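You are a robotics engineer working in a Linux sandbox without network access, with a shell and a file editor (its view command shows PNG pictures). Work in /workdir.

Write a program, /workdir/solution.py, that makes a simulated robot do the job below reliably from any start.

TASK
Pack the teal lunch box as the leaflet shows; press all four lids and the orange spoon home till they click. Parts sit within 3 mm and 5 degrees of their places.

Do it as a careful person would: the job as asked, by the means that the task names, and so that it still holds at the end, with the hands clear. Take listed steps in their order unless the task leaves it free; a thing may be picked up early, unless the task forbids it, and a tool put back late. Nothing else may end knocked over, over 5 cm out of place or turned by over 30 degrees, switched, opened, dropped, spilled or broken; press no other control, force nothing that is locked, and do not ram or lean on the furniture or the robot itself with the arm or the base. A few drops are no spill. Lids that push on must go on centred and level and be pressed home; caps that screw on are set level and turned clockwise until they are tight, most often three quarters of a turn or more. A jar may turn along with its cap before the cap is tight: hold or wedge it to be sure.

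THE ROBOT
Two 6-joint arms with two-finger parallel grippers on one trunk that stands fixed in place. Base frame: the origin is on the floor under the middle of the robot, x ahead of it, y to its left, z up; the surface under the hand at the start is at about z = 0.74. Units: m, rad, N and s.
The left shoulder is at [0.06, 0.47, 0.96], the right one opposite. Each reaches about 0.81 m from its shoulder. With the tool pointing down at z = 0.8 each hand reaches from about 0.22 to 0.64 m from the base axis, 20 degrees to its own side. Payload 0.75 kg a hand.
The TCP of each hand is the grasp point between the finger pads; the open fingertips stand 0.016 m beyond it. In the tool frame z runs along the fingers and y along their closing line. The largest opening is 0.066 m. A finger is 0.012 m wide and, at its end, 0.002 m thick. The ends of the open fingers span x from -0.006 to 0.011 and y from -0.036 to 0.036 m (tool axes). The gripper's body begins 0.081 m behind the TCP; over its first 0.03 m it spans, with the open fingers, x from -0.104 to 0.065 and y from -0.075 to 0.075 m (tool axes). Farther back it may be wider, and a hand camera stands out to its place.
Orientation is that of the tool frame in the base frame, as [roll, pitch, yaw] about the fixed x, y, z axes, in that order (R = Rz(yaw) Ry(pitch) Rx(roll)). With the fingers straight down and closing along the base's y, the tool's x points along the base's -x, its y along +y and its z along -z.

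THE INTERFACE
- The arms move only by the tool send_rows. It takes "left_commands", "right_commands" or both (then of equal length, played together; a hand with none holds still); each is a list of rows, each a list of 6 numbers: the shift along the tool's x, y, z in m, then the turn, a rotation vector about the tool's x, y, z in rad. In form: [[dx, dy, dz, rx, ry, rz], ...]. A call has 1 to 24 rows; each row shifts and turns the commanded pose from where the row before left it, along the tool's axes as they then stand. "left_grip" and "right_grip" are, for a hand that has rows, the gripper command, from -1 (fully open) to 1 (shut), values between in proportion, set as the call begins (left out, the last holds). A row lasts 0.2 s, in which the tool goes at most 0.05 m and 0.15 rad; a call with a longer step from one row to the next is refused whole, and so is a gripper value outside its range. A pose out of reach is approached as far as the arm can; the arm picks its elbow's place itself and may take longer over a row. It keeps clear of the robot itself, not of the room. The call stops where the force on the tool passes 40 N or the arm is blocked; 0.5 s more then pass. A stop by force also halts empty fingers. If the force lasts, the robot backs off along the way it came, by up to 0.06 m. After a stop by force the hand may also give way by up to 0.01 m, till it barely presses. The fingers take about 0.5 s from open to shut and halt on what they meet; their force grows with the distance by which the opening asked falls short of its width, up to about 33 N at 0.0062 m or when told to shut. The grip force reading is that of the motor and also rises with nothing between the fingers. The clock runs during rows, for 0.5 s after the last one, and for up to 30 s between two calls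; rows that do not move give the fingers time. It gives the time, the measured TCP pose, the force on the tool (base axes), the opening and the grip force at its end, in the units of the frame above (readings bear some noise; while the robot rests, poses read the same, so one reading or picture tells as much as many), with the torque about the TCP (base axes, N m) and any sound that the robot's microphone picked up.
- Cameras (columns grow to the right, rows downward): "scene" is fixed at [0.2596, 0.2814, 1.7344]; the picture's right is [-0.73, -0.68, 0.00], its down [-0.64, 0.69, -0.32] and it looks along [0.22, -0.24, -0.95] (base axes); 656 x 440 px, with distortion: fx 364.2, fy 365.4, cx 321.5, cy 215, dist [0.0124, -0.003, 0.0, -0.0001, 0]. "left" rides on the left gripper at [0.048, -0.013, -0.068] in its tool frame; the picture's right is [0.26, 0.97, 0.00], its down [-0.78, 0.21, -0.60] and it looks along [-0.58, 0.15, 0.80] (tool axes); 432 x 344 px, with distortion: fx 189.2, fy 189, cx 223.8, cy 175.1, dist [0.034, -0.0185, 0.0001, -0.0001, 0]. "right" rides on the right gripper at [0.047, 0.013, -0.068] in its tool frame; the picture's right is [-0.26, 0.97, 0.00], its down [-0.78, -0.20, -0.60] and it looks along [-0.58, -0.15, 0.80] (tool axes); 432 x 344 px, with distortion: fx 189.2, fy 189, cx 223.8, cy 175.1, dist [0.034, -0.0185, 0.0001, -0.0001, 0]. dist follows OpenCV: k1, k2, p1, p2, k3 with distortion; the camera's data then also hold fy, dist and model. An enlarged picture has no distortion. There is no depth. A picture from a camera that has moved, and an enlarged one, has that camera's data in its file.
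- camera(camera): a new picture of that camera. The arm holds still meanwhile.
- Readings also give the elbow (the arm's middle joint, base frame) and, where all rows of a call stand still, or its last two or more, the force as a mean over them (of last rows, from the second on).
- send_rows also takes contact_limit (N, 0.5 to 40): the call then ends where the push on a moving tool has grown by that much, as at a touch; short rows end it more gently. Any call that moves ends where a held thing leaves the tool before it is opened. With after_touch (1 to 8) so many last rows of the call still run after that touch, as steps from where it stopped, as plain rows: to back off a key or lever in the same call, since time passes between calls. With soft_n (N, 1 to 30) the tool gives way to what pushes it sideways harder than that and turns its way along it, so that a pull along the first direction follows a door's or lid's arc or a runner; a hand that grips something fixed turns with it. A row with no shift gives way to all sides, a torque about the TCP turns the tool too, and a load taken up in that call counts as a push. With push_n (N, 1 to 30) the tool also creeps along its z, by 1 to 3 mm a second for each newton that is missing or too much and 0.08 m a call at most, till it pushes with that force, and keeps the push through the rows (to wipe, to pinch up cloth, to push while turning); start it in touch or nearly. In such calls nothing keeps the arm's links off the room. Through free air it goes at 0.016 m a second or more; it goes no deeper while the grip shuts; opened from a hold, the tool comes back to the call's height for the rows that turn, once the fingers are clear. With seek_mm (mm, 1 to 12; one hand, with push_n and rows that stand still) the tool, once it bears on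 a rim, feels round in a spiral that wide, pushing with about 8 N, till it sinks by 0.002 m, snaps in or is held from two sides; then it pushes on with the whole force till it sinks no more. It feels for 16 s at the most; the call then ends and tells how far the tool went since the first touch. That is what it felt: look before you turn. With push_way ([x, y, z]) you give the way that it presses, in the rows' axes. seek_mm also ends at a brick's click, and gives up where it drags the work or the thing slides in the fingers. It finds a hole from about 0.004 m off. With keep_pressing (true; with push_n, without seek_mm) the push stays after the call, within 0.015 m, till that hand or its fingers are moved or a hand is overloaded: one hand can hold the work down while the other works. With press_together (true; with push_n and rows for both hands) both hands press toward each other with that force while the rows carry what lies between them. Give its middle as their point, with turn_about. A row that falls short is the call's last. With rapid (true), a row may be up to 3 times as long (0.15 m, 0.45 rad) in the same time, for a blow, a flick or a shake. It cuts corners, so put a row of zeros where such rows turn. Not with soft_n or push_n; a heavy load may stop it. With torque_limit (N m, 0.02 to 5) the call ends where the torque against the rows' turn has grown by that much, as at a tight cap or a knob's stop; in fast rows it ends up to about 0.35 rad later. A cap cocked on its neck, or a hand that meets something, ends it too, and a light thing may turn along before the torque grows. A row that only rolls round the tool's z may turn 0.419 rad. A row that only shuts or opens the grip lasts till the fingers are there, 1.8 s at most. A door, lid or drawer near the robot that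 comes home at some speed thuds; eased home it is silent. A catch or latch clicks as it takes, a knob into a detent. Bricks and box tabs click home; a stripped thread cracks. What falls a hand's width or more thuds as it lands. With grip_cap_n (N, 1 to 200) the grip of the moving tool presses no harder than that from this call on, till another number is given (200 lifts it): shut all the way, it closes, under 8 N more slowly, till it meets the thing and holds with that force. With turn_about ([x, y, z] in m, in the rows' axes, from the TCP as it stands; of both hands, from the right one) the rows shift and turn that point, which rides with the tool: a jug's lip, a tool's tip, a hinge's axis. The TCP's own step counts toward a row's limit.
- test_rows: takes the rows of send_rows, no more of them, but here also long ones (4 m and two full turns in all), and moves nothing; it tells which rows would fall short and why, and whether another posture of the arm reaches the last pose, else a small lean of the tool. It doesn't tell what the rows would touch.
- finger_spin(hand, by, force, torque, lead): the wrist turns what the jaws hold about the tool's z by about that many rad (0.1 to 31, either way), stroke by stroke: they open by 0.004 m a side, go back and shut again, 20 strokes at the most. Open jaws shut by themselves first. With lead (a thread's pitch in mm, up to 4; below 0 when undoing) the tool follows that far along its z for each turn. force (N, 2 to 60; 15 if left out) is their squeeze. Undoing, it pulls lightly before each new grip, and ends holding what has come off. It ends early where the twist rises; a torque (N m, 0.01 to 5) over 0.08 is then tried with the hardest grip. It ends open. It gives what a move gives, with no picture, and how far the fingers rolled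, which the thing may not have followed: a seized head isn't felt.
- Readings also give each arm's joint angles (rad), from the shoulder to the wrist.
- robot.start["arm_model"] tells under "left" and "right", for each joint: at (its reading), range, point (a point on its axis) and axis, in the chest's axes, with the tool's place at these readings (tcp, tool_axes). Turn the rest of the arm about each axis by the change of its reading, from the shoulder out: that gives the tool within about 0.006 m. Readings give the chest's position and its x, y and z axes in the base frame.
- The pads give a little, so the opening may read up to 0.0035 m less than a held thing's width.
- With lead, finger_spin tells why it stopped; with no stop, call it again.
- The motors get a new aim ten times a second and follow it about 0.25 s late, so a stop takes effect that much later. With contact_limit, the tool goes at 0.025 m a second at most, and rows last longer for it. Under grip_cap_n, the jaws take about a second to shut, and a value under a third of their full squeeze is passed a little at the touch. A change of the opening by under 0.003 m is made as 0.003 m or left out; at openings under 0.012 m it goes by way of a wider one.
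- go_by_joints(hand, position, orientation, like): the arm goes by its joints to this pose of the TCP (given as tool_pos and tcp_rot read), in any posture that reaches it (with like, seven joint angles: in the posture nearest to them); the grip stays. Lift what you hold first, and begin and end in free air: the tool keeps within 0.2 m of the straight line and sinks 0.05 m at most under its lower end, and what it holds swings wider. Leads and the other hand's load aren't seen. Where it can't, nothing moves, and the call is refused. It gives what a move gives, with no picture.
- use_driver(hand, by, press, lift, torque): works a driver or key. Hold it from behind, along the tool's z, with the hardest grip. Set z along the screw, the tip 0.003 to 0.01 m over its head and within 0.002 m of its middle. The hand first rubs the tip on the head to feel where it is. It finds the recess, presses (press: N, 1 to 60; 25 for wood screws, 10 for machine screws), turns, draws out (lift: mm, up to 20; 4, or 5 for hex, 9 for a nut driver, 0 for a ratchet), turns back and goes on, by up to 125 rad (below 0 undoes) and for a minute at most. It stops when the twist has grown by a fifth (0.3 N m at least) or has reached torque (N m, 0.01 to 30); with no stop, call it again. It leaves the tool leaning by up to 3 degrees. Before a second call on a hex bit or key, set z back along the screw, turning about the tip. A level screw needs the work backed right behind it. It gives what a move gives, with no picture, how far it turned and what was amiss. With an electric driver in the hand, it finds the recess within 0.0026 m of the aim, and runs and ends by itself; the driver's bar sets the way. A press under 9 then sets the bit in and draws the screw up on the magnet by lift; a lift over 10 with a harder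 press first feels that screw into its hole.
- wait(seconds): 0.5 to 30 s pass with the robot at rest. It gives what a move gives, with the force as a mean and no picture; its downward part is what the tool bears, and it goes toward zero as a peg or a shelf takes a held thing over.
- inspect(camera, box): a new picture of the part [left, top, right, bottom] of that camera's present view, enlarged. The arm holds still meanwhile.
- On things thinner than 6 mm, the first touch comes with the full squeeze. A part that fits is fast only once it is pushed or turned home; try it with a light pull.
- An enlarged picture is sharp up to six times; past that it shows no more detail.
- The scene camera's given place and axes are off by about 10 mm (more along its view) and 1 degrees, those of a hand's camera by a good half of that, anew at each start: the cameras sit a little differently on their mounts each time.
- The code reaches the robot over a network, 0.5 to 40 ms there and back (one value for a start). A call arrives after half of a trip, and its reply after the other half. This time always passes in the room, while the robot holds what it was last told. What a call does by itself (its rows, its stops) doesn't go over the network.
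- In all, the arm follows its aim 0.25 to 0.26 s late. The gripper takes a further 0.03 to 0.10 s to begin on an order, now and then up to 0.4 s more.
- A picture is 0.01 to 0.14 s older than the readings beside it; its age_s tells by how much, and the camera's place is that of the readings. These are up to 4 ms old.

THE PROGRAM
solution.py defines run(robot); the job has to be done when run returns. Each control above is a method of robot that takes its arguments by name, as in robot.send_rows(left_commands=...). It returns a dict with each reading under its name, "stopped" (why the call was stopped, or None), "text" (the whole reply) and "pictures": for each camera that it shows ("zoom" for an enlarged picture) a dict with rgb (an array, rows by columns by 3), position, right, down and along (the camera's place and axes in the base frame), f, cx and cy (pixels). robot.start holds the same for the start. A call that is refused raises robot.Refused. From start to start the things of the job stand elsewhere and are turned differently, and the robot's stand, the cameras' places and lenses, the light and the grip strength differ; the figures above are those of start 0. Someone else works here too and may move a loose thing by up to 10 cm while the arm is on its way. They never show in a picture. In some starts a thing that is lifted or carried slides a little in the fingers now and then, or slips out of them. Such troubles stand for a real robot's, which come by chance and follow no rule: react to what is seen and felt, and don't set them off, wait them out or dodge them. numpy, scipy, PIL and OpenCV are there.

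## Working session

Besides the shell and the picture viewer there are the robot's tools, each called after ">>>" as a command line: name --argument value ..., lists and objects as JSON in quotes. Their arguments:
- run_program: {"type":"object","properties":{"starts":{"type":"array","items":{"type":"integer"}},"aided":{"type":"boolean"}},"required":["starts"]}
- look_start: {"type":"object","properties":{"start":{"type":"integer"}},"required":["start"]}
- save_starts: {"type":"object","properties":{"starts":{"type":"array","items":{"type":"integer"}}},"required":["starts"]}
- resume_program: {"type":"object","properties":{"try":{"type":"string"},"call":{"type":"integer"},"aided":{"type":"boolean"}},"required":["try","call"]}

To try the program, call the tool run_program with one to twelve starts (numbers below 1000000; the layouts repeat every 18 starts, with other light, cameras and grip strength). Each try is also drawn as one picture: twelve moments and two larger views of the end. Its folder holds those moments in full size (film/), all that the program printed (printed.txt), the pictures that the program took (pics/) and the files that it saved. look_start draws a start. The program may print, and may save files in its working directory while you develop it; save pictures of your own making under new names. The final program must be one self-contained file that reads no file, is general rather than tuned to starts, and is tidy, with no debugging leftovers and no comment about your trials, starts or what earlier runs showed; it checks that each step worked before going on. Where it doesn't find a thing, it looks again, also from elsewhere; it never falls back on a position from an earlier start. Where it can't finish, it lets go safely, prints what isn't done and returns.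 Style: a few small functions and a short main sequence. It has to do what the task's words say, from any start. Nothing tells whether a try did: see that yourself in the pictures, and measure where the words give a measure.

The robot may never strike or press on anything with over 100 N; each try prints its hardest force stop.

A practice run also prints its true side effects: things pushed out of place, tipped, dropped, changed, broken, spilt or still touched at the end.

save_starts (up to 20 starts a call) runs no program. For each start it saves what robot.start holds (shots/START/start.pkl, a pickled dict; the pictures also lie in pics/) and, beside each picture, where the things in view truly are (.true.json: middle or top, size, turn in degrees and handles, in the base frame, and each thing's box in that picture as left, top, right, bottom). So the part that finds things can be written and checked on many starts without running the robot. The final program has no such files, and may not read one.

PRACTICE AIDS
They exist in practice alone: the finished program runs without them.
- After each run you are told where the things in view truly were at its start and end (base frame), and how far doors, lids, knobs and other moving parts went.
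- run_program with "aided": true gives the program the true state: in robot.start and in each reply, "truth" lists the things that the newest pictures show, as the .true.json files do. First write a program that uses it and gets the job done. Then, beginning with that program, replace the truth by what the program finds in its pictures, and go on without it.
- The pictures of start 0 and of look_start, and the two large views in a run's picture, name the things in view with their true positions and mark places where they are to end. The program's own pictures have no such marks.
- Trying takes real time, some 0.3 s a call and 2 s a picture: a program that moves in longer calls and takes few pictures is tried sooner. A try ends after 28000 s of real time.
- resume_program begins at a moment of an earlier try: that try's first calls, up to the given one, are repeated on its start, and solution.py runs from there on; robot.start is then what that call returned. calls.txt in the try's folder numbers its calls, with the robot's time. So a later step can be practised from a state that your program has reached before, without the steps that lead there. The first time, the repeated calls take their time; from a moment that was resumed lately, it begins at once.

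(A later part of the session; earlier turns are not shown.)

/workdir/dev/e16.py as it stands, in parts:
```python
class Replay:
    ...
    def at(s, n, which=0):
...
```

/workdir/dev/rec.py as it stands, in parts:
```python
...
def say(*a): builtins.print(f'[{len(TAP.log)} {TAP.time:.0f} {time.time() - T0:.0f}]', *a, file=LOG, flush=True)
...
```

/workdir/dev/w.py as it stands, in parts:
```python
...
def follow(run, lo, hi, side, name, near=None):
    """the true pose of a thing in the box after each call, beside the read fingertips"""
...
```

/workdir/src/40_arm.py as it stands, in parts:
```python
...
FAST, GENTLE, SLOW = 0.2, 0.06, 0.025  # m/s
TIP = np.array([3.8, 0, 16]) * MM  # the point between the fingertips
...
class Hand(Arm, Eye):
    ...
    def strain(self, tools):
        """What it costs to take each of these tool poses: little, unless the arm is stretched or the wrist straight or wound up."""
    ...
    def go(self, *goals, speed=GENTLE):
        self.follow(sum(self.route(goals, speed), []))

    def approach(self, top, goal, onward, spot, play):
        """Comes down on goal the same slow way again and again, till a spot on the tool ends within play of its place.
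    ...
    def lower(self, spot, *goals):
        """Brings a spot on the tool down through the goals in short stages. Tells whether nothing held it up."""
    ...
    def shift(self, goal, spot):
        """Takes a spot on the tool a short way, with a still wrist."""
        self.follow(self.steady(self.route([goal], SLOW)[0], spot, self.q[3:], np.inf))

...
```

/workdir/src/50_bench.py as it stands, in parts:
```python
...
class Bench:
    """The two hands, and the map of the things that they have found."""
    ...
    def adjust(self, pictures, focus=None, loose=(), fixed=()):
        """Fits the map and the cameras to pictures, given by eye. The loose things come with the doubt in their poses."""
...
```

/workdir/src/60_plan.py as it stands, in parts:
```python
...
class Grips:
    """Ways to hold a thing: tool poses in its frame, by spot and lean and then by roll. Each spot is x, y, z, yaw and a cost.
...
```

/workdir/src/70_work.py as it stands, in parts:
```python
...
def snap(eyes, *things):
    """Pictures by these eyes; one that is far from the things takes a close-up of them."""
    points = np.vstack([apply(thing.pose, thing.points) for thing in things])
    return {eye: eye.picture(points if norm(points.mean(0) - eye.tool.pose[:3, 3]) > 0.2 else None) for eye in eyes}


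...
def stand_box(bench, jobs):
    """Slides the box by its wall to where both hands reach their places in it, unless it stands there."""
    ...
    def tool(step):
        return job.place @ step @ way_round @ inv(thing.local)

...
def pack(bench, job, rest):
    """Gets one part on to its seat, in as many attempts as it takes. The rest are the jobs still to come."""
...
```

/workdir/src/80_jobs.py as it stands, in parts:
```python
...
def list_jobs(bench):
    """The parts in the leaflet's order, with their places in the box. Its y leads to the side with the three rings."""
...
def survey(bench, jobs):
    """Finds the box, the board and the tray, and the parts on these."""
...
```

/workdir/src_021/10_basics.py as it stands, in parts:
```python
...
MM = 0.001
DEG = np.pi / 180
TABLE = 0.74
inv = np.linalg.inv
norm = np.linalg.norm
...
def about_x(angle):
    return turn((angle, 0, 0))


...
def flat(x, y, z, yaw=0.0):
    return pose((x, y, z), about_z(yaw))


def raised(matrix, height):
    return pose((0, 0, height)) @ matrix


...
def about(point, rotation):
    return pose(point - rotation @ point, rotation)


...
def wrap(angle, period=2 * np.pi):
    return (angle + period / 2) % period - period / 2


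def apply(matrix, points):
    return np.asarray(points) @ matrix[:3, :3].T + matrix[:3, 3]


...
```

```bash
cd /workdir; grep -n -i -B1 -A4 "burrito" src_019/80_jobs.py | cut -c1-200; sed -n '/^class Grips/,/^def around/p' src_019/60_plan.py; sed -n '/^def choose_grip/,/^def rehearse/p' src_019/60_plan.py; ./lg 019_start5 670 695 -v | cut -c1-200
```

```text
27-    roll = Grips(36, [(x, 0, 17, 0, abs(x) / 3) for x in (0, -12, 12)], rolls=[(a, abs(a) / 30) for a in range(-28, 29, 4)], is_round=True)
28:    jobs += [Job(bench.add("foil burrito", burrito_shape(), 180), left, box, at(-53.2, y, 4.3), roll,
29-                 (at(z=56),), slack=2.3 * MM, drop=14 * MM, squeeze=6, soft=True) for y in (-54.3, -10.8)]
30-    jobs += [Job(bench.add("blue ice pack", ice_shape(), 180), left, box, at(22, -32.5, 4.3, 90), Grips(20, [(0, 0, 37, 0, 0)]),
31-                 (at(z=50),), slack=2.3 * MM, drop=10 * MM, soft=True),
32-             Job(bench.add("mandarin", mandarin_shape(), 15), left, box, at(75.2, -32.5, 4.3), Grips(50, [(0, 0, 14, 0, 0)]),
class Grips:
    """Ways to hold a thing: tool poses in its frame, by spot and lean and then by roll. Each spot is x, y, z, yaw and a cost.

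    A flat thing ends square to the pads, whatever the roll with which it was taken; a round one keeps that roll.
    """

    def __init__(self, width, spots, leans=(0, 12, 24, 35), rolls=((0, 0),), is_round=False):
        tools, costs = [], []
        for (x, y, z, yaw, cost), lean, (roll, extra) in product(spots, leans, rolls):
            rotation = about_z(yaw * DEG) @ about_x(roll * DEG) @ about_y(np.pi - lean * DEG)
            tools.append(pose(np.array([x, y, z + 4.8 * np.sin(lean * DEG)]) * MM - rotation @ TIP, rotation))
            costs.append(cost + extra + (lean / 28) ** 2)
        self.tools, self.costs = np.reshape(tools, (-1, len(rolls), 4, 4)), np.reshape(costs, (-1, len(rolls)))
        self.held, self.is_round = self.tools if is_round else self.tools[:, :1], is_round
        self.width, self.wide, self.loose = width * MM, min(max(width + 11, 20) * MM, WIDE_OPEN), max(width + 3, 13) * MM


def around(tools, thing, place):
def choose_grip(bench, job):
    """The grip that serves best both to take a thing and to put it in, and how it then holds the thing."""
    grips, (taking, rises) = job.grips, pick_costs(bench, job)
    tools = around(grips.held, job.thing, job.place)
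    totals = taking + (place_costs(bench, job, tools)[0] + job.hand.strain(tools)).min(2, keepdims=True)
    best = grip, roll, symmetry = np.unravel_index(totals.argmin(), totals.shape)
    if totals[best] >= UNFIT:
        raise Trouble("no grip reaches both the thing and its place")
    job.thing.local = job.thing.local @ job.thing.symmetries[symmetry]
    taken = inv(job.thing.pose) @ job.stance() @ grips.tools[grip, roll]
    return raised(taken, rises[best]), raised(grips.held[grip, roll * grips.is_round], rises[best])


def choose_seat(bench, job):
    """Which way round a held thing goes in best, and how far above its seat the fingers have to let go."""
    tools = around(inv(job.thing.local), job.thing, job.place)
    cost, rise = place_costs(bench, job, tools, 3 * MM)
    cost = cost + np.minimum(job.hand.strain(tools), 3 * job.hand.strain(pose((-8 * MM, 0, 0)) @ tools))
    best = cost.argmin()
    if cost[best] >= UNFIT:
        raise BadHold("its place can't be reached as it is held")
    return job.thing.symmetries[best], rise[best]


def rehearse(bench, jobs):
674 lower True [-0.5 -0.8 1.8 -0.1 0.2 -0.7]
676 look l [1.4 3.2 -3 0.3 -0.1 0.2] r [-0.2 -0.3 0 -0.1 0 0] tealunbox:.85/176 foibur:.72/71
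676 in hand [5.2 -6.9 30.8] [156 0.2 179.6] in box [-56.7 -53.5 5.1 0.1 -0.2 -180] true [-56.6 -54.2 -7] yaw -180 tilt [2, 3] map-true [-0.1 0.8 1.2]
679 creep 3 [2.5 -0.4 2.5]
681 look l [0 0.4 0.2 0 0 0] r [0 -0.2 0 0 0 0] tealunbox:.85/178 foibur:.77/72
681 in hand [5.2 -6.9 30.7] [156 0.2 179.7] in box [-53.4 -51.8 9 -0.9 -0.6 179.8] true [-52.8 -52.8 -3] yaw -180 tilt [2, 3] map-true [-0.8 0.8 1.1]
684 creep 3 [-0.6 -2.1 -1]
686 look l [0.1 0.1 -0.1 -0.1 0 -0.1] r [0 -0.1 0.1 0 0 0] tealunbox:.85/174 foibur:.76/70
686 in hand [5.2 -6.9 30.3] [156 0.4 180] in box [-51 -54.1 5.5 -0.6 -0.2 179] true [-50.6 -54.6 -7] yaw 179 tilt [2, 4] map-true [-0.5 0.4 1.6]
688 grip l 39 -> 37.1 5.9
691 grip l 65.9 -> 65.9 0.1
693 look l [-0.1 -1.3 1 0 0.5 0] r [0 0.1 0 0.1 0 0] tealunbox:.77/213 foibur:.77/71 foibur:.49/38
693 END foil burrito [4.5 1.9 0.8] true [-56 -51.1 -7] yaw 179 tilt [2, 2] map-true [1 1 2.3]
693 TROUBLE foil burrito: the foil burrito does not sit right
694 grip l 68.9 -> 65.9 0
695 choose_stand -> (array([406.8, 6.8]), -95, None) cpu 0.8
695 fetch foil burrito
695 choose_grip -> ('[0.1 -4.2 16.2] [-11.8 -23.3 0.7]', '[-12 -24 0]') cpu 0.1
```

```bash
cd /workdir; ./p <<'EOF'
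from w import *
follow('019_start5', 678, 693, 'left', 'foil burrito')
print()
follow('019_start5', 698, 707, 'left', 'foil burrito')
print()
follow('019_start7', 676, 686, 'left', 'foil burrito')
print()
follow('019_start13', 556, 600, 'left', 'foil burrito')
EOF
```

```text
678 2 tip [0. 0. 0.] w 37.1 F [-3.6  -3.09  0.8 ] thing [-53.45 -55.89  22.  ] 179 t3 box [0.406, 0.01]
679 2 tip [0.04 3.53 3.67] w 37.1 F [ 0.92 -0.1  -2.7 ] thing [-52.77 -52.81  26.  ] 180 t3 box [0.406, 0.01]
682 2 tip [-1.96 -1.51 -0.3 ] w 37.1 F [-1.1  -0.02  2.7 ] thing [-55.33 -57.1   22.  ] 179 t4 box [0.406, 0.01]
683 2 tip [-0.7  -1.29 -0.2 ] w 37.1 F [-3.09 -4.05 -0.5 ] thing [-54.34 -56.99  22.  ] 179 t4 box [0.406, 0.01]
684 2 tip [2.59 0.52 0.18] w 37.1 F [-2.14 -2.64 -1.6 ] thing [-50.57 -54.59  22.  ] 179 t4 box [0.406, 0.01]
687 2 tip [ 1.67  0.09 -0.01] w 37.1 F [ 2.3   2.05 -0.8 ] thing [-51.46 -55.68  22.  ] 179 t4 box [0.406, 0.01]
688 3 tip [ 1.43  0.17 -0.02] w 37.1 F [ 2.4   1.06 -1.4 ] thing [-51.46 -55.68  22.  ] 179 t4 box [0.406, 0.01]
689 4 tip [-1.66  3.93 10.22] w 37.1 F [ 4.42  4.79 -3.1 ] thing [-54.86 -52.02  33.  ] 179 t5 box [0.406, 0.01]
690 6 tip [-3.4   2.77 50.94] w 37.1 F [ 1.25  0.53 -2.  ] thing [-55.75 -53.12  74.  ] 179 t5 box [0.406, 0.01]
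691 3 tip [-3.03  3.22 53.94] w 65.9 F [ 0.52 -0.15 -0.9 ] thing [-55.96 -51.13  22.  ] 179 t2 box [0.406, 0.01]

698 13 tip [0. 0. 0.] w 65.9 F [-0.05 -1.41  0.5 ] thing [-55.96 -51.13  22.  ] 179 t2 box [0.406, 0.01]
700 5 tip [  2.74  -2.05 -16.29] w 65.9 F [ 3.79  4.12 -0.8 ] thing [-55.96 -51.13  22.  ] 179 t2 box [0.406, 0.01]
701 11 tip [  4.63   0.65 -29.48] w 65.9 F [-2.55 -3.49  1.  ] thing [-55.96 -51.13  22.  ] 179 t2 box [0.406, 0.01]
702 11 tip [  3.3    0.72 -28.54] w 65.9 F [-2.88 -4.12  1.  ] thing [-55.96 -51.13  22.  ] 179 t2 box [0.406, 0.01]
704 11 tip [  2.22   1.41 -30.04] w 65.9 F [-2.42 -3.77  0.3 ] thing [-55.96 -51.13  22.  ] 179 t2 box [0.406, 0.01]
705 3 tip [  4.69  -1.46 -29.59] w 39.2 F [-3.59 -4.1   2.5 ] thing [-55.96 -51.13  22.  ] 179 t2 box [0.409, 0.009]
706 2 tip [  6.06  -1.19 -31.21] w 40.3 F [-7.95 -9.48 13.6 ] thing [-56.07 -50.14  21.  ] 179 t2 box [0.409, 0.009]
707 3 tip [  6.11  -1.41 -30.89] w 43.2 F [-0.18  0.79  3.3 ] thing [-56.07 -50.14  22.  ] 179 t4 box [0.409, 0.009]

677 5 tip [0. 0. 0.] w 66.0 F [ 2.57 -4.06 -0.8 ] thing [-53.1  -51.93  22.  ] -1 t2 box [0.417, 0.026]
678 5 tip [-5.82 -4.38  0.98] w 66.0 F [ 2.46 -3.56 -2.1 ] thing [-53.1  -51.93  22.  ] -1 t2 box [0.417, 0.026]
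679 11 tip [ -6.46  -5.72 -11.31] w 66.0 F [-2.45  2.96  1.5 ] thing [-53.1  -51.93  22.  ] -1 t2 box [0.417, 0.026]
680 5 tip [-5.54 -3.28  1.65] w 66.0 F [ 2.45 -2.96 -1.2 ] thing [-53.1  -51.93  22.  ] -1 t2 box [0.417, 0.026]
681 11 tip [ -3.53  -4.55 -11.31] w 66.0 F [-1.15  2.58  1.5 ] thing [-53.1  -51.93  22.  ] -1 t2 box [0.417, 0.026]
683 3 tip [ -3.57  -5.33 -11.11] w 39.0 F [-1.96  3.47  1.1 ] thing [-53.1  -51.93  22.  ] -1 t2 box [0.417, 0.026]
684 2 tip [ -3.54  -5.72 -16.79] w 38.6 F [-4.35  8.33  5.2 ] thing [-53.1  -51.93  22.  ] -1 t1 box [0.417, 0.026]
685 2 tip [ -2.36  -6.04 -18.92] w 38.2 F [-7.94 13.46 14.9 ] thing [-53.08 -52.93  21.  ] -1 t0 box [0.417, 0.026]
686 3 tip [ -1.44  -6.19 -19.14] w 40.3 F [-6.61 11.79 13.4 ] thing [-52.1  -51.92  21.  ] -1 t4 box [0.417, 0.025]

556 10 tip [0. 0. 0.] w 65.5 F [-1.56 -2.2   1.5 ] thing [-329.84   71.18   22.  ] -6 t2 box [0.423, 0.065]
558 5 tip [ 2.13 -2.41 11.84] w 65.5 F [-1.05 -2.13  0.7 ] thing [-329.84   71.18   22.  ] -6 t2 box [0.423, 0.065]
559 4 tip [ 0.64  0.89 12.91] w 65.5 F [-0.67 -0.96  2.2 ] thing [-329.84   71.18   22.  ] -6 t2 box [0.423, 0.065]
560 4 tip [ 2.3  -1.74 14.38] w 65.5 F [ 0.9   1.44 -2.  ] thing [-329.84   71.18   22.  ] -6 t2 box [0.423, 0.065]
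561 11 tip [ 1.2  -0.74 -0.05] w 65.5 F [-1.51 -1.5   1.  ] thing [-329.84   71.18   22.  ] -6 t2 box [0.423, 0.065]
562 3 tip [ 0.01 -0.59 -0.04] w 46.5 F [-1.77 -2.38  0.9 ] thing [-329.84   71.18   22.  ] -6 t2 box [0.423, 0.065]
563 2 tip [ 0.13 -0.3   0.06] w 46.5 F [-0.92 -1.74  0.3 ] thing [-329.84   71.18   22.  ] -6 t2 box [0.423, 0.065]
564 2 tip [ 1.98 -0.68  0.06] w 46.5 F [0.03 0.4  1.3 ] thing [-329.84   71.18   22.  ] -6 t2 box [0.423, 0.065]
565 9 tip [ 2.35 -1.24 -1.16] w 36.1 F [-0.66  0.65  2.6 ] thing [-328.84   71.11   22.  ] -6 t2 box [0.423, 0.065]
566 7 tip [ 3.33 -2.92 24.92] w 34.2 F [-0.16 -0.79 -3.1 ] thing [-327.91   70.04   44.  ] -3 t10 box [0.423, 0.065]
567 15 tip [275.46 -85.37  73.81] w 34.2 F [-2.75 -0.61  0.1 ] thing [-59.69  -7.86  96.  ] 2 t12 box [0.423, 0.065]
570 5 tip [280.66 -87.54  67.15] w 34.2 F [ 3.6   1.35 -2.5 ] thing [-53.85 -10.27  89.  ] 0 t11 box [0.423, 0.065]
571 4 tip [280.33 -89.84  66.2 ] w 34.2 F [ 1.13  0.32 -2.5 ] thing [-54.06 -13.26  88.  ] 0 t11 box [0.423, 0.065]
572 10 tip [277.76 -90.71  52.89] w 34.2 F [-2.65 -2.02 -0.7 ] thing [-57.12 -14.05  75.  ] 1 t10 box [0.423, 0.065]
573 5 tip [283.41 -88.82  69.59] w 34.2 F [ 0.71  0.15 -2.8 ] thing [-50.92 -11.48  91.  ] 1 t11 box [0.423, 0.065]
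574 10 tip [282.98 -89.91  54.67] w 34.2 F [-3.42 -1.67  0.  ] thing [-52.06 -13.4   77.  ] 1 t10 box [0.423, 0.065]
577 5 tip [279.1  -86.09  67.52] w 34.2 F [ 3.33  1.77 -2.1 ] thing [-54.71  -8.2   89.  ] 1 t15 box [0.423, 0.065]
578 6 tip [280.02 -89.08  65.72] w 34.2 F [ 2.78  2.41 -2.6 ] thing [-53.92 -11.27  87.  ] 1 t13 box [0.423, 0.065]
579 6 tip [280.98 -90.31  66.43] w 34.2 F [ 4.12  1.62 -2.3 ] thing [-52.99 -12.33  88.  ] 1 t14 box [0.423, 0.065]
580 12 tip [282.18 -89.05  55.11] w 34.2 F [-2.71 -2.92 -0.1 ] thing [-51.92 -11.41  77.  ] 1 t13 box [0.423, 0.065]
583 2 tip [282.86 -87.53  45.78] w 34.2 F [-2.68 -2.52 -0.8 ] thing [-50.85 -10.48  68.  ] 1 t12 box [0.423, 0.065]
584 2 tip [280.9  -87.31  36.09] w 34.2 F [-3.35 -0.67 -0.4 ] thing [-52.85 -10.34  58.  ] 2 t12 box [0.423, 0.065]
585 2 tip [281.2  -87.77  25.98] w 34.2 F [-2.88 -1.1  -0.1 ] thing [-52.85 -10.34  48.  ] 2 t11 box [0.423, 0.065]
586 2 tip [281.36 -87.74  16.96] w 34.2 F [-2.68 -2.42  0.8 ] thing [-52.85 -10.34  39.  ] 2 t11 box [0.423, 0.065]
587 2 tip [280.84 -87.58   8.19] w 34.2 F [-2.39 -1.24  0.5 ] thing [-53.85 -10.27  30.  ] 1 t10 box [0.423, 0.065]
590 3 tip [278.43 -89.29   5.38] w 34.2 F [-0.04  0.81 -0.4 ] thing [-55.98 -12.12  28.  ] 1 t10 box [0.423, 0.065]
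591 3 tip [282.82 -89.76   8.47] w 34.2 F [-0.67  0.45 -2.1 ] thing [-51.99 -12.4   31.  ] 1 t10 box [0.423, 0.065]
592 3 tip [280.95 -88.51   7.99] w 34.2 F [ 2.06  0.76 -2.1 ] thing [-53.92 -11.27  30.  ] 1 t10 box [0.423, 0.065]
595 2 tip [280.43 -85.94   8.96] w 34.2 F [ 0.11  0.19 -0.9 ] thing [-53.78  -9.27  31.  ] 1 t11 box [0.423, 0.065]
596 3 tip [280.59 -86.15   9.07] w 38.1 F [-1.37 -0.91  0.2 ] thing [-54.57  -6.21  22.  ] 0 t2 box [0.423, 0.065]
597 4 tip [279.44 -90.97  21.77] w 38.1 F [ 3.17  2.28 -0.6 ] thing [-54.57  -6.21  22.  ] 0 t2 box [0.423, 0.065]
598 4 tip [278.7  -90.8   38.79] w 38.1 F [-1.43 -0.4  -2.1 ] thing [-54.57  -6.21  22.  ] 0 t2 box [0.423, 0.065]
599 3 tip [279.71 -90.51  40.28] w 66.1 F [ 0.33  0.48 -2.2 ] thing [-54.57  -6.21  22.  ] 0 t2 box [0.423, 0.065]
```

```bash
cd /workdir; cat > dev/e17.py <<'EOF'

def true_in_box(b, thing):
    box = TAP.seen['teal lunch box'][0]; B = inv(flat(*box['centre'][:2], TABLE, box['yaw'] * DEG))
    x = min((x for x in TAP.truth if x['name'] == thing.name), key=lambda x: norm(apply(B, x['centre'])[:2]))
    return np.r_[apply(B, x['centre']) / MM, wrap(x['yaw'] - box['yaw'], 180), x['tilt']]
def main(R):
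    b = Bench(R); jobs = list_jobs(b); R.limit = 1500
    survey(b, jobs); job = jobs[9]; hand, thing = job.hand, job.thing
    stand_box(b, jobs[9:11])
    job.seat, job.cant, job.slack = at(-35, 0, 4.3), 0, 9 * MM; job.gates = (at(z=20),)
    pack(b, job, [])
    modes = [(0, 0, 30, 19), (0, -13, 3, 19), (0, 8, 12, 19), (-22, 0, 3, 17), (20, 0, 6, 17), (10, 0, 14, 18), (-10, 0, 18, 18), (0, 0, 20, 19), (0, 0, 34, 15)]
    for k in range(54):
        roll, cant, drop, z = modes[k % len(modes)]
        t = true_in_box(b, thing); thing.parent = b.box; thing.local = at(t[0], t[1], 4.3, t[3])
        G = Grips(36, [(0, 0, z, yaw, 0) for yaw in (0, 180)], (0, 12, 24), ((roll, 0), (-roll, 0)))
        tools = [G.tools[i, int(i >= 3)] for i in range(6)]
        grip = min(zip(tools, G.costs[:, 0]), key=lambda e: e[1] + hand.strain(thing.pose @ e[0]))[0]
        goal = thing.pose @ grip
        try:
            hand.grip(50 * MM); hand.go(raised(goal, 40 * MM))
            if k < len(modes) or k % 4 == 0: b.adjust(snap([hand], b.box), b.box); t = true_in_box(b, thing); thing.local = at(t[0], t[1], 4.3, t[3]); goal = thing.pose @ grip
            hand.approach(raised(goal, 34 * MM), raised(goal, 22 * MM), goal, TIP, 2 * MM); hand.lower(TIP, goal); hand.grip(0, 5); w0 = hand.width
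            hand.go(raised(hand.tool.pose, 25 * MM), speed=SLOW); w1 = hand.width; t1 = true_in_box(b, thing)
            target = raised(b.box.pose @ job.seat @ about(thing.middle, about_x(cant * DEG)) @ grip, drop * MM)
            hand.go(raised(target, 70 * MM), raised(target, 20 * MM), speed=FAST); hand.lower(TIP, target); w2 = hand.width
            a = true_in_box(b, thing); hand.grip(max(39 * MM, w2 + 4 * MM)); hand.shift(raised(hand.tool.pose, 14 * MM), TIP); e = true_in_box(b, thing)
            say('CYCLE', roll, cant, drop, z, f'{w0 / MM:.1f} {w1 / MM:.1f} {w2 / MM:.1f} t {t[4]:.0f} {t1[4]:.0f} {a[4]:.0f} {e[4]:.0f} z {a[2] - e[2]:.0f} moved {e[0] - a[0]:.1f} {e[1] - a[1]:.1f} {e[3] - a[3]:.0f}')
        except Trouble as tr: say('TROUBLE', tr)
EOF
./mk dev/e17.py
```

```text
(no output)
```

>>> run_program --starts '[1,7,9,11]' --aided true

```text
start 1: the program ran to its end; ended at 1501 s after 724 calls; force stops 0; side effects: none; picture: runs/024_start1/film.png
truly, at the start (base frame, m): teal lunch box middle [0.48, -0.001, 0.769], turned -92.0 degrees; long divider middle [0.503, -0.289, 0.767], turned -87.0 degrees; short divider middle [0.556, -0.225, 0.767], turned -87.0 degrees; short divider middle [0.564, -0.345, 0.767], turned -87.0 degrees; green guacamole pot middle [0.577, 0.184, 0.764], turned 0.0 degrees; red salsa pot middle [0.564, 0.325, 0.764], turned 89.0 degrees; yellow queso pot middle [0.577, 0.26, 0.764], turned 0.0 degrees; foil burrito middle [0.406, 0.304, 0.762], turned -90.0 degrees; foil burrito middle [0.331, 0.303, 0.762], turned -90.0 degrees; blue ice pack middle [0.322, 0.19, 0.766], turned 0.0 degrees; mandarin middle [0.409, 0.191, 0.762], turned 0.0 degrees; green pot lid middle [0.493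, 0.259, 0.749], turned 0.0 degrees; red pot lid middle [0.493, 0.183, 0.749], turned 0.0 degrees; yellow pot lid middle [0.492, 0.335, 0.749], turned 0.0 degrees; lunch box lid middle [0.34, -0.298, 0.757], turned -87.0 degrees; orange spoon middle [0.459, -0.291, 0.749], turned -87.0 degrees
truly, at the end (base frame, m): teal lunch box middle [0.481, -0.001, 0.769], turned -92.0 degrees; long divider middle [0.503, -0.289, 0.767], turned -87.0 degrees; short divider middle [0.556, -0.225, 0.767], turned -87.0 degrees; short divider middle [0.564, -0.345, 0.767], turned -87.0 degrees; green guacamole pot middle [0.577, 0.184, 0.764], turned 0.0 degrees; red salsa pot middle [0.564, 0.325, 0.764], turned 89.0 degrees; yellow queso pot middle [0.577, 0.26, 0.764], turned 0.0 degrees; foil burrito middle [0.406, 0.304, 0.762], turned -90.0 degrees; foil burrito middle [0.486, 0.034, 0.762], turned 88.0 degrees; blue ice pack middle [0.322, 0.19, 0.766], turned 0.0 degrees; mandarin middle [0.409, 0.191, 0.762], turned 0.0 degrees; green pot lid middle [0.493, 0.259, 0.749], turned 0.0 degrees; red pot lid middle [0.493, 0.183, 0.749], turned 0.0 degrees; yellow pot lid middle [0.492, 0.335, 0.749], turned 0.0 degrees; lunch box lid middle [0.34, -0.298, 0.757], turned -87.0 degrees; orange spoon middle [0.459, -0.291, 0.749], turned -87.0 degrees

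start 7: the program ran to its end; ended at 1501 s after 776 calls; force stops 0; side effects: lunch roll1 is still touched; picture: runs/024_start7/film.png
truly, at the start (base frame, m): teal lunch box middle [0.47, -0.015, 0.769], turned 19.0 degrees; long divider middle [0.524, -0.283, 0.767], turned -87.0 degrees; short divider middle [0.578, -0.221, 0.767], turned -87.0 degrees; short divider middle [0.583, -0.341, 0.767], turned -87.0 degrees; green guacamole pot middle [0.573, 0.176, 0.764], turned 5.0 degrees; red salsa pot middle [0.561, 0.328, 0.764], turned 5.0 degrees; yellow queso pot middle [0.567, 0.252, 0.764], turned 5.0 degrees; foil burrito middle [0.394, 0.283, 0.762], turned -85.0 degrees; foil burrito middle [0.319, 0.277, 0.762], turned -85.0 degrees; blue ice pack middle [0.308, 0.171, 0.766], turned -32.0 degrees; mandarin middle [0.405, 0.171, 0.762], turned 5.0 degrees; green pot lid middle [0.484, 0.245, 0.749], turned 5.0 degrees; red pot lid middle [0.49, 0.17, 0.749], turned 5.0 degrees; yellow pot lid middle [0.478, 0.321, 0.749], turned 5.0 degrees; lunch box lid middle [0.361, -0.291, 0.757], turned -87.0 degrees; orange spoon middle [0.48, -0.285, 0.749], turned -87.0 degrees
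truly, at the end (base frame, m): teal lunch box middle [0.39, 0.021, 0.769], turned -1.0 degrees; long divider middle [0.524, -0.283, 0.767], turned -87.0 degrees; short divider middle [0.578, -0.221, 0.767], turned -87.0 degrees; short divider middle [0.583, -0.341, 0.767], turned -87.0 degrees; green guacamole pot middle [0.573, 0.176, 0.764], turned 5.0 degrees; red salsa pot middle [0.561, 0.328, 0.764], turned 5.0 degrees; yellow queso pot middle [0.567, 0.252, 0.764], turned 5.0 degrees; foil burrito middle [0.394, 0.283, 0.762], turned -85.0 degrees; foil burrito middle [0.355, 0.026, 0.782], turned -3.0 degrees; blue ice pack middle [0.308, 0.171, 0.766], turned -32.0 degrees; mandarin middle [0.405, 0.171, 0.762], turned 5.0 degrees; green pot lid middle [0.484, 0.245, 0.749], turned 5.0 degrees; red pot lid middle [0.49, 0.17, 0.749], turned 5.0 degrees; yellow pot lid middle [0.478, 0.321, 0.749], turned 5.0 degrees; lunch box lid middle [0.361, -0.291, 0.757], turned -87.0 degrees; orange spoon middle [0.48, -0.285, 0.749], turned -87.0 degrees

start 9: the program ran to its end; ended at 1502 s after 706 calls; force stops 0; side effects: none; picture: runs/024_start9/film.png
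truly, at the start (base frame, m): teal lunch box middle [0.483, 0.003, 0.769], turned -92.0 degrees; long divider middle [0.52, -0.293, 0.767], turned -92.0 degrees; short divider middle [0.579, -0.235, 0.767], turned -92.0 degrees; short divider middle [0.575, -0.355, 0.767], turned -92.0 degrees; green guacamole pot middle [0.576, 0.175, 0.764], turned -1.0 degrees; red salsa pot middle [0.579, 0.327, 0.764], turned -1.0 degrees; yellow queso pot middle [0.578, 0.251, 0.764], turned -1.0 degrees; foil burrito middle [0.409, 0.3, 0.762], turned -91.0 degrees; foil burrito middle [0.316, 0.274, 0.762], turned -126.0 degrees; blue ice pack middle [0.322, 0.188, 0.766], turned -1.0 degrees; mandarin middle [0.409, 0.187, 0.762], turned -1.0 degrees; green pot lid middle [0.494, 0.253, 0.749], turned -1.0 degrees; red pot lid middle [0.492, 0.177, 0.749], turned -1.0 degrees; yellow pot lid middle [0.495, 0.329, 0.749], turned -1.0 degrees; lunch box lid middle [0.357, -0.288, 0.757], turned -92.0 degrees; orange spoon middle [0.476, -0.292, 0.749], turned -92.0 degrees
truly, at the end (base frame, m): teal lunch box middle [0.499, 0.0, 0.769], turned -91.0 degrees; long divider middle [0.52, -0.293, 0.767], turned -92.0 degrees; short divider middle [0.579, -0.235, 0.767], turned -92.0 degrees; short divider middle [0.575, -0.355, 0.767], turned -92.0 degrees; green guacamole pot middle [0.576, 0.175, 0.764], turned -1.0 degrees; red salsa pot middle [0.579, 0.327, 0.764], turned -1.0 degrees; yellow queso pot middle [0.578, 0.251, 0.764], turned -1.0 degrees; foil burrito middle [0.408, 0.3, 0.762], turned -91.0 degrees; foil burrito middle [0.499, 0.037, 0.762], turned -91.0 degrees; blue ice pack middle [0.322, 0.188, 0.766], turned -1.0 degrees; mandarin middle [0.409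, 0.187, 0.762], turned -1.0 degrees; green pot lid middle [0.494, 0.253, 0.749], turned -1.0 degrees; red pot lid middle [0.492, 0.177, 0.749], turned -1.0 degrees; yellow pot lid middle [0.495, 0.329, 0.749], turned -1.0 degrees; lunch box lid middle [0.357, -0.288, 0.757], turned -92.0 degrees; orange spoon middle [0.476, -0.292, 0.749], turned -92.0 degrees

start 11: the program ran to its end; ended at 1500 s after 756 calls; force stops 0; side effects: none; picture: runs/024_start11/film.png
truly, at the start (base frame, m): teal lunch box middle [0.475, 0.015, 0.769], turned -3.0 degrees; long divider middle [0.504, -0.286, 0.767], turned -92.0 degrees; short divider middle [0.563, -0.228, 0.767], turned -92.0 degrees; short divider middle [0.559, -0.347, 0.767], turned -92.0 degrees; green guacamole pot middle [0.57, 0.184, 0.764], turned 0.0 degrees; red salsa pot middle [0.569, 0.345, 0.764], turned 122.0 degrees; yellow queso pot middle [0.57, 0.26, 0.764], turned 0.0 degrees; foil burrito middle [0.4, 0.305, 0.762], turned -90.0 degrees; foil burrito middle [0.325, 0.305, 0.762], turned -90.0 degrees; blue ice pack middle [0.315, 0.192, 0.766], turned 0.0 degrees; mandarin middle [0.402, 0.192, 0.762], turned 0.0 degrees; green pot lid middle [0.486, 0.26, 0.749], turned 0.0 degrees; red pot lid middle [0.486, 0.184, 0.749], turned 0.0 degrees; yellow pot lid middle [0.486, 0.336, 0.749], turned 0.0 degrees; lunch box lid middle [0.341, -0.28, 0.757], turned -92.0 degrees; orange spoon middle [0.46, -0.284, 0.749], turned -92.0 degrees
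truly, at the end (base frame, m): teal lunch box middle [0.391, 0.053, 0.769], turned -3.0 degrees; long divider middle [0.504, -0.286, 0.767], turned -92.0 degrees; short divider middle [0.563, -0.228, 0.767], turned -92.0 degrees; short divider middle [0.559, -0.347, 0.767], turned -92.0 degrees; green guacamole pot middle [0.57, 0.184, 0.764], turned 0.0 degrees; red salsa pot middle [0.569, 0.345, 0.764], turned 122.0 degrees; yellow queso pot middle [0.57, 0.26, 0.764], turned 0.0 degrees; foil burrito middle [0.399, 0.305, 0.762], turned -90.0 degrees; foil burrito middle [0.355, 0.053, 0.762], turned -3.0 degrees; blue ice pack middle [0.315, 0.192, 0.766], turned 0.0 degrees; mandarin middle [0.402, 0.192, 0.762], turned 0.0 degrees; green pot lid middle [0.486, 0.26, 0.749], turned 0.0 degrees; red pot lid middle [0.486, 0.184, 0.749], turned 0.0 degrees; yellow pot lid middle [0.486, 0.336, 0.749], turned 0.0 degrees; lunch box lid middle [0.341, -0.28, 0.757], turned -92.0 degrees; orange spoon middle [0.46, -0.284, 0.749], turned -92.0 degrees
```

```bash
cd /workdir; for s in 1 7 9 11; do grep -E "CYCLE|TROUBLE" runs/024_start$s/log.txt | sed "s/^\[[^]]*\] //; s/^/$s /"; done | sort -s -k3,3n -k4,4n -k5,5n | cut -c1-110 | awk '{ $2=""; print }' | head -170
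```

```text
1  -22 0 3 17 38.2 38.2 37.8 t 2 19 34 13 z 21 moved -17.0 -0.6 3
7  -22 0 3 17 36.6 36.6 36.5 t 5 3 4 2 z 3 moved 0.0 0.0 0
7  -22 0 3 17 36.2 36.2 36.2 t 2 3 2 3 z 3 moved 0.0 -2.0 0
7  -22 0 3 17 37.6 37.6 37.6 t 5 5 6 8 z 5 moved 0.0 -1.0 0
7  -22 0 3 17 37.7 37.7 37.7 t 2 10 10 10 z 4 moved 0.0 -1.0 0
7  -22 0 3 17 37.0 37.0 37.0 t 3 1 2 7 z 3 moved -1.0 -2.0 0
11  -22 0 3 17 36.4 36.4 36.4 t 2 2 1 2 z 1 moved 0.0 0.0 0
11  -22 0 3 17 36.2 36.0 36.0 t 2 7 8 2 z 5 moved 0.2 -3.0 0
11  -22 0 3 17 36.4 36.4 36.4 t 2 4 4 2 z 4 moved 0.1 -2.0 0
11  -22 0 3 17 36.8 36.6 36.6 t 2 2 3 2 z 5 moved 0.1 -2.0 -1
1  -10 0 18 18 35.3 34.9 34.9 t 2 7 8 2 z 24 moved 0.1 -2.0 0
1  -10 0 18 18 35.3 35.3 35.3 t 2 2 2 2 z 16 moved 0.0 -1.0 0
1  -10 0 18 18 35.3 35.3 35.3 t 2 1 1 2 z 16 moved 0.0 0.0 0
7  -10 0 18 18 35.0 35.0 35.0 t 2 1 1 2 z 17 moved 0.0 -1.0 0
7  -10 0 18 18 35.0 35.0 35.0 t 2 2 2 2 z 17 moved 0.0 0.0 0
7  -10 0 18 18 35.0 35.0 35.0 t 2 3 2 2 z 16 moved 0.0 0.0 0
7  -10 0 18 18 35.5 35.5 35.5 t 2 1 1 2 z 16 moved 0.0 0.0 0
7  -10 0 18 18 35.0 34.9 34.9 t 2 4 3 2 z 15 moved 0.0 -1.0 0
9  -10 0 18 18 35.0 35.0 35.0 t 2 2 4 2 z 10 moved 0.0 -1.0 1
9  -10 0 18 18 35.0 35.0 35.0 t 2 1 3 2 z 18 moved -1.0 -1.0 0
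9  -10 0 18 18 34.3 34.7 34.7 t 178 169 168 178 z 15 moved 0.1 -3.0 0
9  -10 0 18 18 0.3 0.3 0.3 t 178 178 178 178 z 0 moved 0.0 0.0 0
11  -10 0 18 18 35.2 35.2 35.2 t 2 0 1 2 z 18 moved -0.1 1.0 0
11  -10 0 18 18 35.2 35.2 35.2 t 2 3 2 2 z 17 moved 0.0 0.0 0
11  -10 0 18 18 35.4 35.2 35.2 t 2 3 2 2 z 18 moved 1.0 0.1 0
11  -10 0 18 18 35.6 35.6 35.6 t 2 2 1 2 z 22 moved 0.0 0.0 0
1  0 -13 3 19 34.6 34.6 34.6 t 2 2 15 2 z 4 moved 0.2 -5.0 0
1  0 -13 3 19 34.6 34.6 34.6 t 2 1 13 4 z 0 moved 1.0 -1.0 1
1  0 -13 3 19 34.6 34.6 34.6 t 2 1 12 14 z 1 moved 1.0 0.0 0
1  0 -13 3 19 34.6 34.6 34.6 t 2 1 13 2 z 7 moved 0.2 -5.0 0
7  0 -13 3 19 34.7 34.7 34.7 t 2 3 10 2 z 4 moved 0.1 -4.0 0
7  0 -13 3 19 34.8 34.8 34.8 t 2 2 14 2 z 1 moved 0.1 -4.0 0
7  0 -13 3 19 34.9 34.9 34.9 t 2 1 14 2 z 1 moved 0.1 -4.0 0
7  0 -13 3 19 34.9 34.9 34.9 t 2 1 13 2 z 1 moved -0.9 -3.0 0
7  0 -13 3 19 34.9 34.9 35.0 t 2 2 12 2 z 1 moved 0.1 -3.0 0
9  0 -13 3 19 34.7 34.7 34.7 t 2 1 12 2 z 3 moved 0.1 -3.0 0
9  0 -13 3 19 35.0 35.0 35.0 t 0 2 15 2 z 1 moved 0.1 -3.0 0
9  0 -13 3 19 34.7 34.7 34.7 t 1 2 13 2 z 1 moved 0.1 -4.0 0
9  0 -13 3 19 34.7 34.7 34.7 t 178 178 166 178 z 16 moved 0.1 -6.0 0
11  0 -13 3 19 34.6 34.4 34.4 t 2 1 12 2 z 3 moved -0.8 -4.0 0
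11  0 -13 3 19 35.2 34.8 34.8 t 2 3 11 2 z 4 moved -0.8 -3.0 0
11  0 -13 3 19 34.8 34.8 34.8 t 2 3 10 2 z 5 moved 0.2 -3.0 0
11  0 -13 3 19 35.0 35.0 35.0 t 2 3 10 2 z 3 moved 0.2 -4.0 0
1  the left hand does not get to where it should
1  the left hand does not get to where it should
1  the left hand does not get to where it should
1  the left hand does not get to where it should
9  the left arm was stopped: stopped in row 10 (left hand): the held thing left the tool; the commanded
9  the left hand does not get to where it should
9  the left hand does not get to where it should
9  the left hand does not get to where it should
9  the left arm was stopped: stopped in row 7 (left hand): the held thing left the tool; the commanded
9  the left hand does not get to where it should
9  the left arm was stopped: stopped in row 6 (left hand): the held thing left the tool; the commanded
9  the left arm was stopped: stopped in row 7 (left hand): the held thing left the tool; the commanded
1  0 0 20 19 34.9 34.9 34.9 t 2 5 5 2 z 21 moved 0.0 -1.0 0
1  0 0 20 19 34.6 34.6 34.6 t 2 2 2 2 z 21 moved 0.0 0.0 0
1  0 0 20 19 34.9 34.9 34.9 t 2 2 3 2 z 30 moved 0.0 0.0 0
7  0 0 20 19 34.6 34.6 34.6 t 2 1 2 2 z 17 moved 0.0 0.0 0
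7  0 0 20 19 35.0 35.0 35.0 t 2 2 2 2 z 20 moved 0.0 0.0 0
7  0 0 20 19 34.3 34.2 34.2 t 2 2 1 1 z 17 moved 0.0 0.0 0
7  0 0 20 19 34.4 34.3 34.3 t 2 2 2 2 z 22 moved 0.0 0.0 0
9  0 0 20 19 34.7 34.7 34.7 t 2 2 2 2 z 14 moved 0.0 0.0 0
9  0 0 20 19 35.0 35.0 35.0 t 2 2 3 2 z 20 moved 0.0 0.0 0
9  0 0 20 19 35.0 35.0 35.0 t 178 172 172 178 z 16 moved -0.9 -3.0 0
9  0 0 20 19 34.3 34.3 34.3 t 178 177 177 178 z 20 moved -2.9 -5.1 0
11  0 0 20 19 35.2 34.8 34.8 t 2 1 2 2 z 20 moved -0.1 1.0 0
11  0 0 20 19 34.6 34.6 34.6 t 2 3 3 2 z 21 moved 0.0 0.0 0
11  0 0 20 19 34.8 34.8 34.8 t 2 4 3 2 z 21 moved -0.1 2.0 0
11  0 0 20 19 34.6 34.4 34.4 t 2 2 2 2 z 19 moved -1.0 -0.1 0
1  0 0 30 19 34.6 34.6 34.6 t 2 1 2 2 z 28 moved 0.0 0.0 1
1  0 0 30 19 34.6 34.6 34.6 t 2 2 1 2 z 32 moved 0.0 0.0 0
1  0 0 30 19 34.6 34.6 34.6 t 2 1 1 2 z 31 moved 0.0 -1.0 0
1  0 0 30 19 34.9 34.9 34.9 t 2 2 2 2 z 28 moved 0.0 0.0 0
7  0 0 30 19 35.0 35.0 35.0 t 2 3 4 2 z 28 moved -0.0 1.0 0
7  0 0 30 19 34.6 34.4 34.4 t 2 3 4 2 z 27 moved -0.0 1.0 0
7  0 0 30 19 34.9 34.9 34.9 t 2 3 4 2 z 27 moved -0.0 2.0 0
7  0 0 30 19 34.8 34.7 34.7 t 2 1 1 2 z 29 moved 0.0 0.0 0
7  0 0 30 19 34.9 34.9 34.9 t 2 2 2 2 z 31 moved 0.0 0.0 0
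9  0 0 30 19 34.7 34.7 34.7 t 2 1 1 2 z 30 moved -1.0 -1.0 0
9  0 0 30 19 35.0 35.0 35.0 t 2 1 1 0 z 25 moved 0.0 0.0 0
9  0 0 30 19 34.7 34.7 34.7 t 2 2 1 1 z 33 moved 0.0 -1.0 0
9  0 0 30 19 35.3 35.3 35.3 t 178 176 175 178 z 25 moved 0.0 -2.0 0
11  0 0 30 19 35.2 35.2 34.8 t 2 1 1 2 z 29 moved 1.1 -0.9 0
11  0 0 30 19 35.2 35.0 35.0 t 2 3 2 2 z 31 moved -1.1 0.9 0
11  0 0 30 19 35.2 35.2 35.2 t 2 4 3 2 z 32 moved -0.1 2.0 0
11  0 0 30 19 35.2 35.2 34.8 t 2 4 3 2 z 32 moved -0.1 1.0 0
1  0 0 34 15 34.6 34.6 34.6 t 2 2 2 2 z 32 moved 0.1 -2.0 -1
1  0 0 34 15 34.6 34.6 34.6 t 2 3 2 2 z 33 moved 0.0 -1.0 0
1  0 0 34 15 34.6 34.6 34.6 t 2 1 1 2 z 36 moved 0.0 -1.0 0
7  0 0 34 15 34.9 34.9 34.9 t 2 3 4 2 z 33 moved 0.0 0.0 0
7  0 0 34 15 34.6 34.6 34.6 t 2 2 2 2 z 34 moved 0.0 0.0 0
7  0 0 34 15 34.7 34.6 34.6 t 1 1 1 2 z 34 moved 0.0 0.0 0
7  0 0 34 15 34.8 34.7 34.7 t 2 2 1 2 z 33 moved -1.0 1.0 0
9  0 0 34 15 35.0 35.0 35.0 t 2 2 1 2 z 28 moved 0.0 0.0 0
9  0 0 34 15 35.0 35.0 35.0 t 2 3 3 2 z 31 moved 0.0 -1.0 0
9  0 0 34 15 35.0 35.0 35.0 t 178 174 173 178 z 31 moved 0.0 -2.0 0
9  0 0 34 15 34.7 34.7 34.7 t 178 178 178 178 z 34 moved 0.0 0.0 0
11  0 0 34 15 35.0 34.8 34.8 t 2 3 2 2 z 34 moved 0.0 0.0 0
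11  0 0 34 15 35.0 35.0 35.0 t 2 2 2 2 z 35 moved 0.0 0.0 0
11  0 0 34 15 35.0 35.0 35.0 t 2 2 2 2 z 35 moved 0.0 0.0 0
11  0 0 34 15 34.8 34.8 34.8 t 2 2 1 2 z 34 moved -1.0 -0.1 0
1  0 8 12 19 34.6 34.6 34.6 t 2 1 6 2 z 10 moved -0.1 3.0 0
1  0 8 12 19 34.2 34.2 34.2 t 4 2 7 2 z 11 moved -0.1 2.0 0
1  0 8 12 19 34.9 34.9 34.9 t 2 2 10 2 z 13 moved 0.9 2.0 1
1  0 8 12 19 34.6 34.6 34.6 t 2 2 10 2 z 11 moved -0.1 4.0 0
7  0 8 12 19 34.9 34.9 34.9 t 2 2 12 5 z 10 moved -0.0 2.0 -1
7  0 8 12 19 34.9 34.8 34.9 t 2 1 10 2 z 13 moved -0.1 3.0 -1
7  0 8 12 19 34.6 34.6 34.6 t 2 2 11 5 z 8 moved -1.1 3.0 0
7  0 8 12 19 34.6 34.4 34.6 t 2 2 7 2 z 11 moved -0.0 1.0 0
7  0 8 12 19 35.0 35.0 35.0 t 2 1 10 3 z 12 moved -0.0 1.0 -1
9  0 8 12 19 35.0 35.0 35.0 t 2 3 4 2 z 11 moved 0.0 0.0 0
9  0 8 12 19 35.0 35.0 35.0 t 2 1 7 3 z 14 moved -0.1 3.0 0
9  0 8 12 19 34.7 34.7 34.7 t 178 178 171 178 z 12 moved -0.0 2.0 0
9  0 8 12 19 34.7 34.7 34.7 t 178 179 174 178 z 11 moved 0.0 0.0 0
11  0 8 12 19 34.4 34.4 34.4 t 2 1 8 2 z 11 moved 0.9 2.0 0
11  0 8 12 19 34.6 34.6 34.6 t 2 3 10 2 z 14 moved -0.2 4.0 0
11  0 8 12 19 35.0 34.8 34.8 t 2 1 7 2 z 13 moved -0.2 3.0 0
11  0 8 12 19 35.2 35.2 35.2 t 2 4 12 2 z 13 moved -0.2 4.0 0
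1  10 0 14 18 35.6 35.6 35.6 t 2 3 2 2 z 17 moved 0.0 0.0 1
1  10 0 14 18 35.6 35.3 35.3 t 2 3 2 2 z 13 moved 0.0 0.0 0
1  10 0 14 18 34.9 34.9 34.9 t 2 2 2 2 z 14 moved 0.0 0.0 0
7  10 0 14 18 35.2 35.0 35.0 t 2 1 2 2 z 12 moved -1.0 1.0 0
7  10 0 14 18 34.7 34.7 34.7 t 2 4 4 2 z 14 moved -0.0 1.0 0
7  10 0 14 18 34.8 34.8 34.8 t 2 5 6 2 z 13 moved -0.0 2.0 1
7  10 0 14 18 35.0 35.0 35.0 t 2 5 6 2 z 15 moved -0.0 1.0 0
7  10 0 14 18 35.2 35.2 35.2 t 2 2 1 2 z 12 moved -1.0 1.0 1
9  10 0 14 18 35.3 35.3 35.3 t 2 1 1 2 z 10 moved 0.0 0.0 0
9  10 0 14 18 35.3 35.3 35.3 t 2 1 1 2 z 13 moved 0.0 0.0 0
9  10 0 14 18 40.6 21.7 0.0 t 178 179 178 178 z 0 moved 0.0 0.0 1
9  10 0 14 18 35.0 35.0 35.0 t 178 180 179 178 z 15 moved 0.0 0.0 0
11  10 0 14 18 35.2 35.2 35.2 t 2 3 3 2 z 14 moved -0.1 1.0 0
11  10 0 14 18 35.0 35.0 35.0 t 2 2 2 2 z 15 moved -0.1 1.0 0
11  10 0 14 18 34.8 34.8 34.8 t 2 2 2 2 z 15 moved -0.1 1.0 0
11  10 0 14 18 35.0 35.0 35.0 t 2 3 3 2 z 16 moved -0.1 1.0 0
1  20 0 6 17 36.4 36.4 36.4 t 2 2 2 2 z 6 moved 0.9 2.0 0
1  20 0 6 17 36.4 36.4 36.4 t 2 2 2 2 z 7 moved -0.0 1.0 0
1  20 0 6 17 35.3 35.3 35.3 t 13 13 13 2 z 7 moved -0.1 3.0 0
7  20 0 6 17 35.8 35.8 35.8 t 2 5 7 2 z 6 moved -0.0 1.0 0
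7  20 0 6 17 35.5 35.5 35.5 t 3 8 9 2 z 6 moved -0.1 3.0 0
7  20 0 6 17 33.7 33.7 33.7 t 8 10 12 2 z 6 moved -0.1 4.0 0
7  20 0 6 17 33.5 33.5 33.5 t 10 18 18 2 z 7 moved -1.1 6.0 0
7  20 0 6 17 36.2 36.2 36.2 t 2 2 3 2 z 5 moved 0.0 0.0 0
9  20 0 6 17 36.0 36.0 36.0 t 2 2 1 2 z 4 moved -0.1 2.0 0
9  20 0 6 17 36.0 36.0 36.0 t 2 3 3 2 z 7 moved -0.0 1.0 0
9  20 0 6 17 36.7 36.7 36.4 t 178 180 179 178 z 7 moved 0.0 -1.0 0
11  20 0 6 17 36.2 36.2 36.2 t 2 2 3 2 z 8 moved 0.0 0.0 0
11  20 0 6 17 35.6 35.6 35.6 t 2 9 9 2 z 10 moved 0.8 4.0 0
11  20 0 6 17 35.8 35.8 35.8 t 2 7 6 2 z 8 moved -0.1 2.0 0
11  20 0 6 17 35.2 35.2 35.2 t 2 10 10 2 z 7 moved 0.8 4.0 0
```

```bash
cd /workdir; cat dev/t7.py; cat dev/ed.py; grep -n "cant" src/*.py | cut -c1-170
```

```text
# burrito errors in chained replays of the looks with a held or packed burrito
from w import *
import w, sys, multiprocessing as mp
def err(b, thing):
    T = w.TAP.truth; box = [x for x in T if x['name'] == 'teal lunch box']; c = [x for x in T if x['name'] == 'foil burrito']
    if not box or not c: return None
    B = inv(flat(*box[0]['centre'][:2], TABLE, box[0]['yaw'] * DEG)); m = apply(inv(b.box.pose) @ thing.pose, (0, 0, 0.018))
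    return min(((m - apply(B, x['centre'])) / MM for x in c), key=norm)
def one(a):
    run, variant = a; exec(variant, vars(w)); R = Replay(run); out = []; chain = {}; count = {}
    for n, tag, sides, focus, loose, st in R.S:
        if tag not in ('foil burrito', 'review') or len(sides) < 2: continue
        b, jobs, P, focus, loose = R.at(n); h = b.left
        if h.load:
            k = b.kit.index(h.load)
            if k in chain: h.load.local = chain[k]
            count[k] = count.get(k, 0) + 1
            M = b.adjust(P, focus, w.HOLD(h.load, count[k])); chain[k] = h.load.local
            z = (inv(b.box.pose) @ h.load.pose)[2, 3]
            out.append((run, n, 'first' if count[k] == 1 else 'low' if z < 0.03 else 'gate', k, err(b, h.load), M[h.load].share))
        else:
            M = b.adjust(P, focus, loose)
            for t in loose:
                if t.name == 'foil burrito': out.append((run, n, 'rev' if tag == 'review' else 'end', b.kit.index(t), err(b, t), M[t].share))
    return out
w.HOLD = lambda t, k: {}
if __name__ == '__main__':
    runs = sys.argv[1].split(',')
    for variant in sys.argv[2:]:
        with mp.Pool(2, maxtasksperchild=1) as p: out = sum(p.map(one, [(r, variant) for r in runs], 1), [])
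        print('##', variant)
        for kind in ('first', 'gate', 'low', 'end', 'rev'):
            E = np.array([np.r_[o[4], o[5]] for o in out if o[2] == kind and o[4] is not None])
            if len(E): print(kind, len(E), 'mean', E.mean(0), 'sd', E.std(0)[:3], 'max', np.abs(E).max(0)[:3], flush=True)
def edit(p, *pairs):
    p = p if p[0] == '/' else '/workdir/' + p; s = open(p).read()
    for a, b in zip(pairs[::2], pairs[1::2]):
        assert s.count(a) == 1, (p, s.count(a), a)
        s = s.replace(a, b)
    open(p, 'w').write(s)
def swap(p, start, end, new):
    """replaces the text from start up to (not including) end"""
    p = p if p[0] == '/' else '/workdir/' + p; s = open(p).read(); assert s.count(start) == 1, (p, s.count(start), start)
    i = s.index(start); j = s.index(end, i + 1) if end else len(s)
    open(p, 'w').write(s[:i] + new + s[j:])
src/50_bench.py:127:    def vacant(self, thing, spots):
src/50_bench.py:138:        spots = self.vacant(thing, middle[:2] + grid((reach, reach), step))
src/60_plan.py:42:    cant: float = 0  # how far it is rolled when it is let go, so that the fingers clear a wall; it then rights itself
src/60_plan.py:56:        roll = self.cant * (self.thing.parent is not self.host)
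src/70_work.py:53:    likely = [place for place in likely if len(bench.vacant(thing, place[None, :3, 3]))]
src/70_work.py:228:    gate, end = upright(gate[2, 3]) if job.cant else gate, upright(rise + (1.5 if job.soft else -1.5) * MM)
src/70_work.py:264:    x, y, _ = apply(thing.local, thing.middle) + (0, job.cant * thing.middle[2], 0)
src/70_work.py:299:    roll = job.place[:3, :3] @ about_x(job.cant) @ job.place[:3, :3].T
src/70_work.py:317:    deliver(bench, replace(job, host=host, seat=seat, gates=(at(z=22),), slack=4.5 * MM, cant=0, sway=0, stroke=0, held_home=False, covers=False))
src/80_jobs.py:29:                 (at(z=56),), slack=2.3 * MM, drop=20 * MM, cant=cant * DEG, squeeze=5, soft=True)
src/80_jobs.py:30:             for y, cant in ((-53.9, -13), (-10.3, 8))]
```

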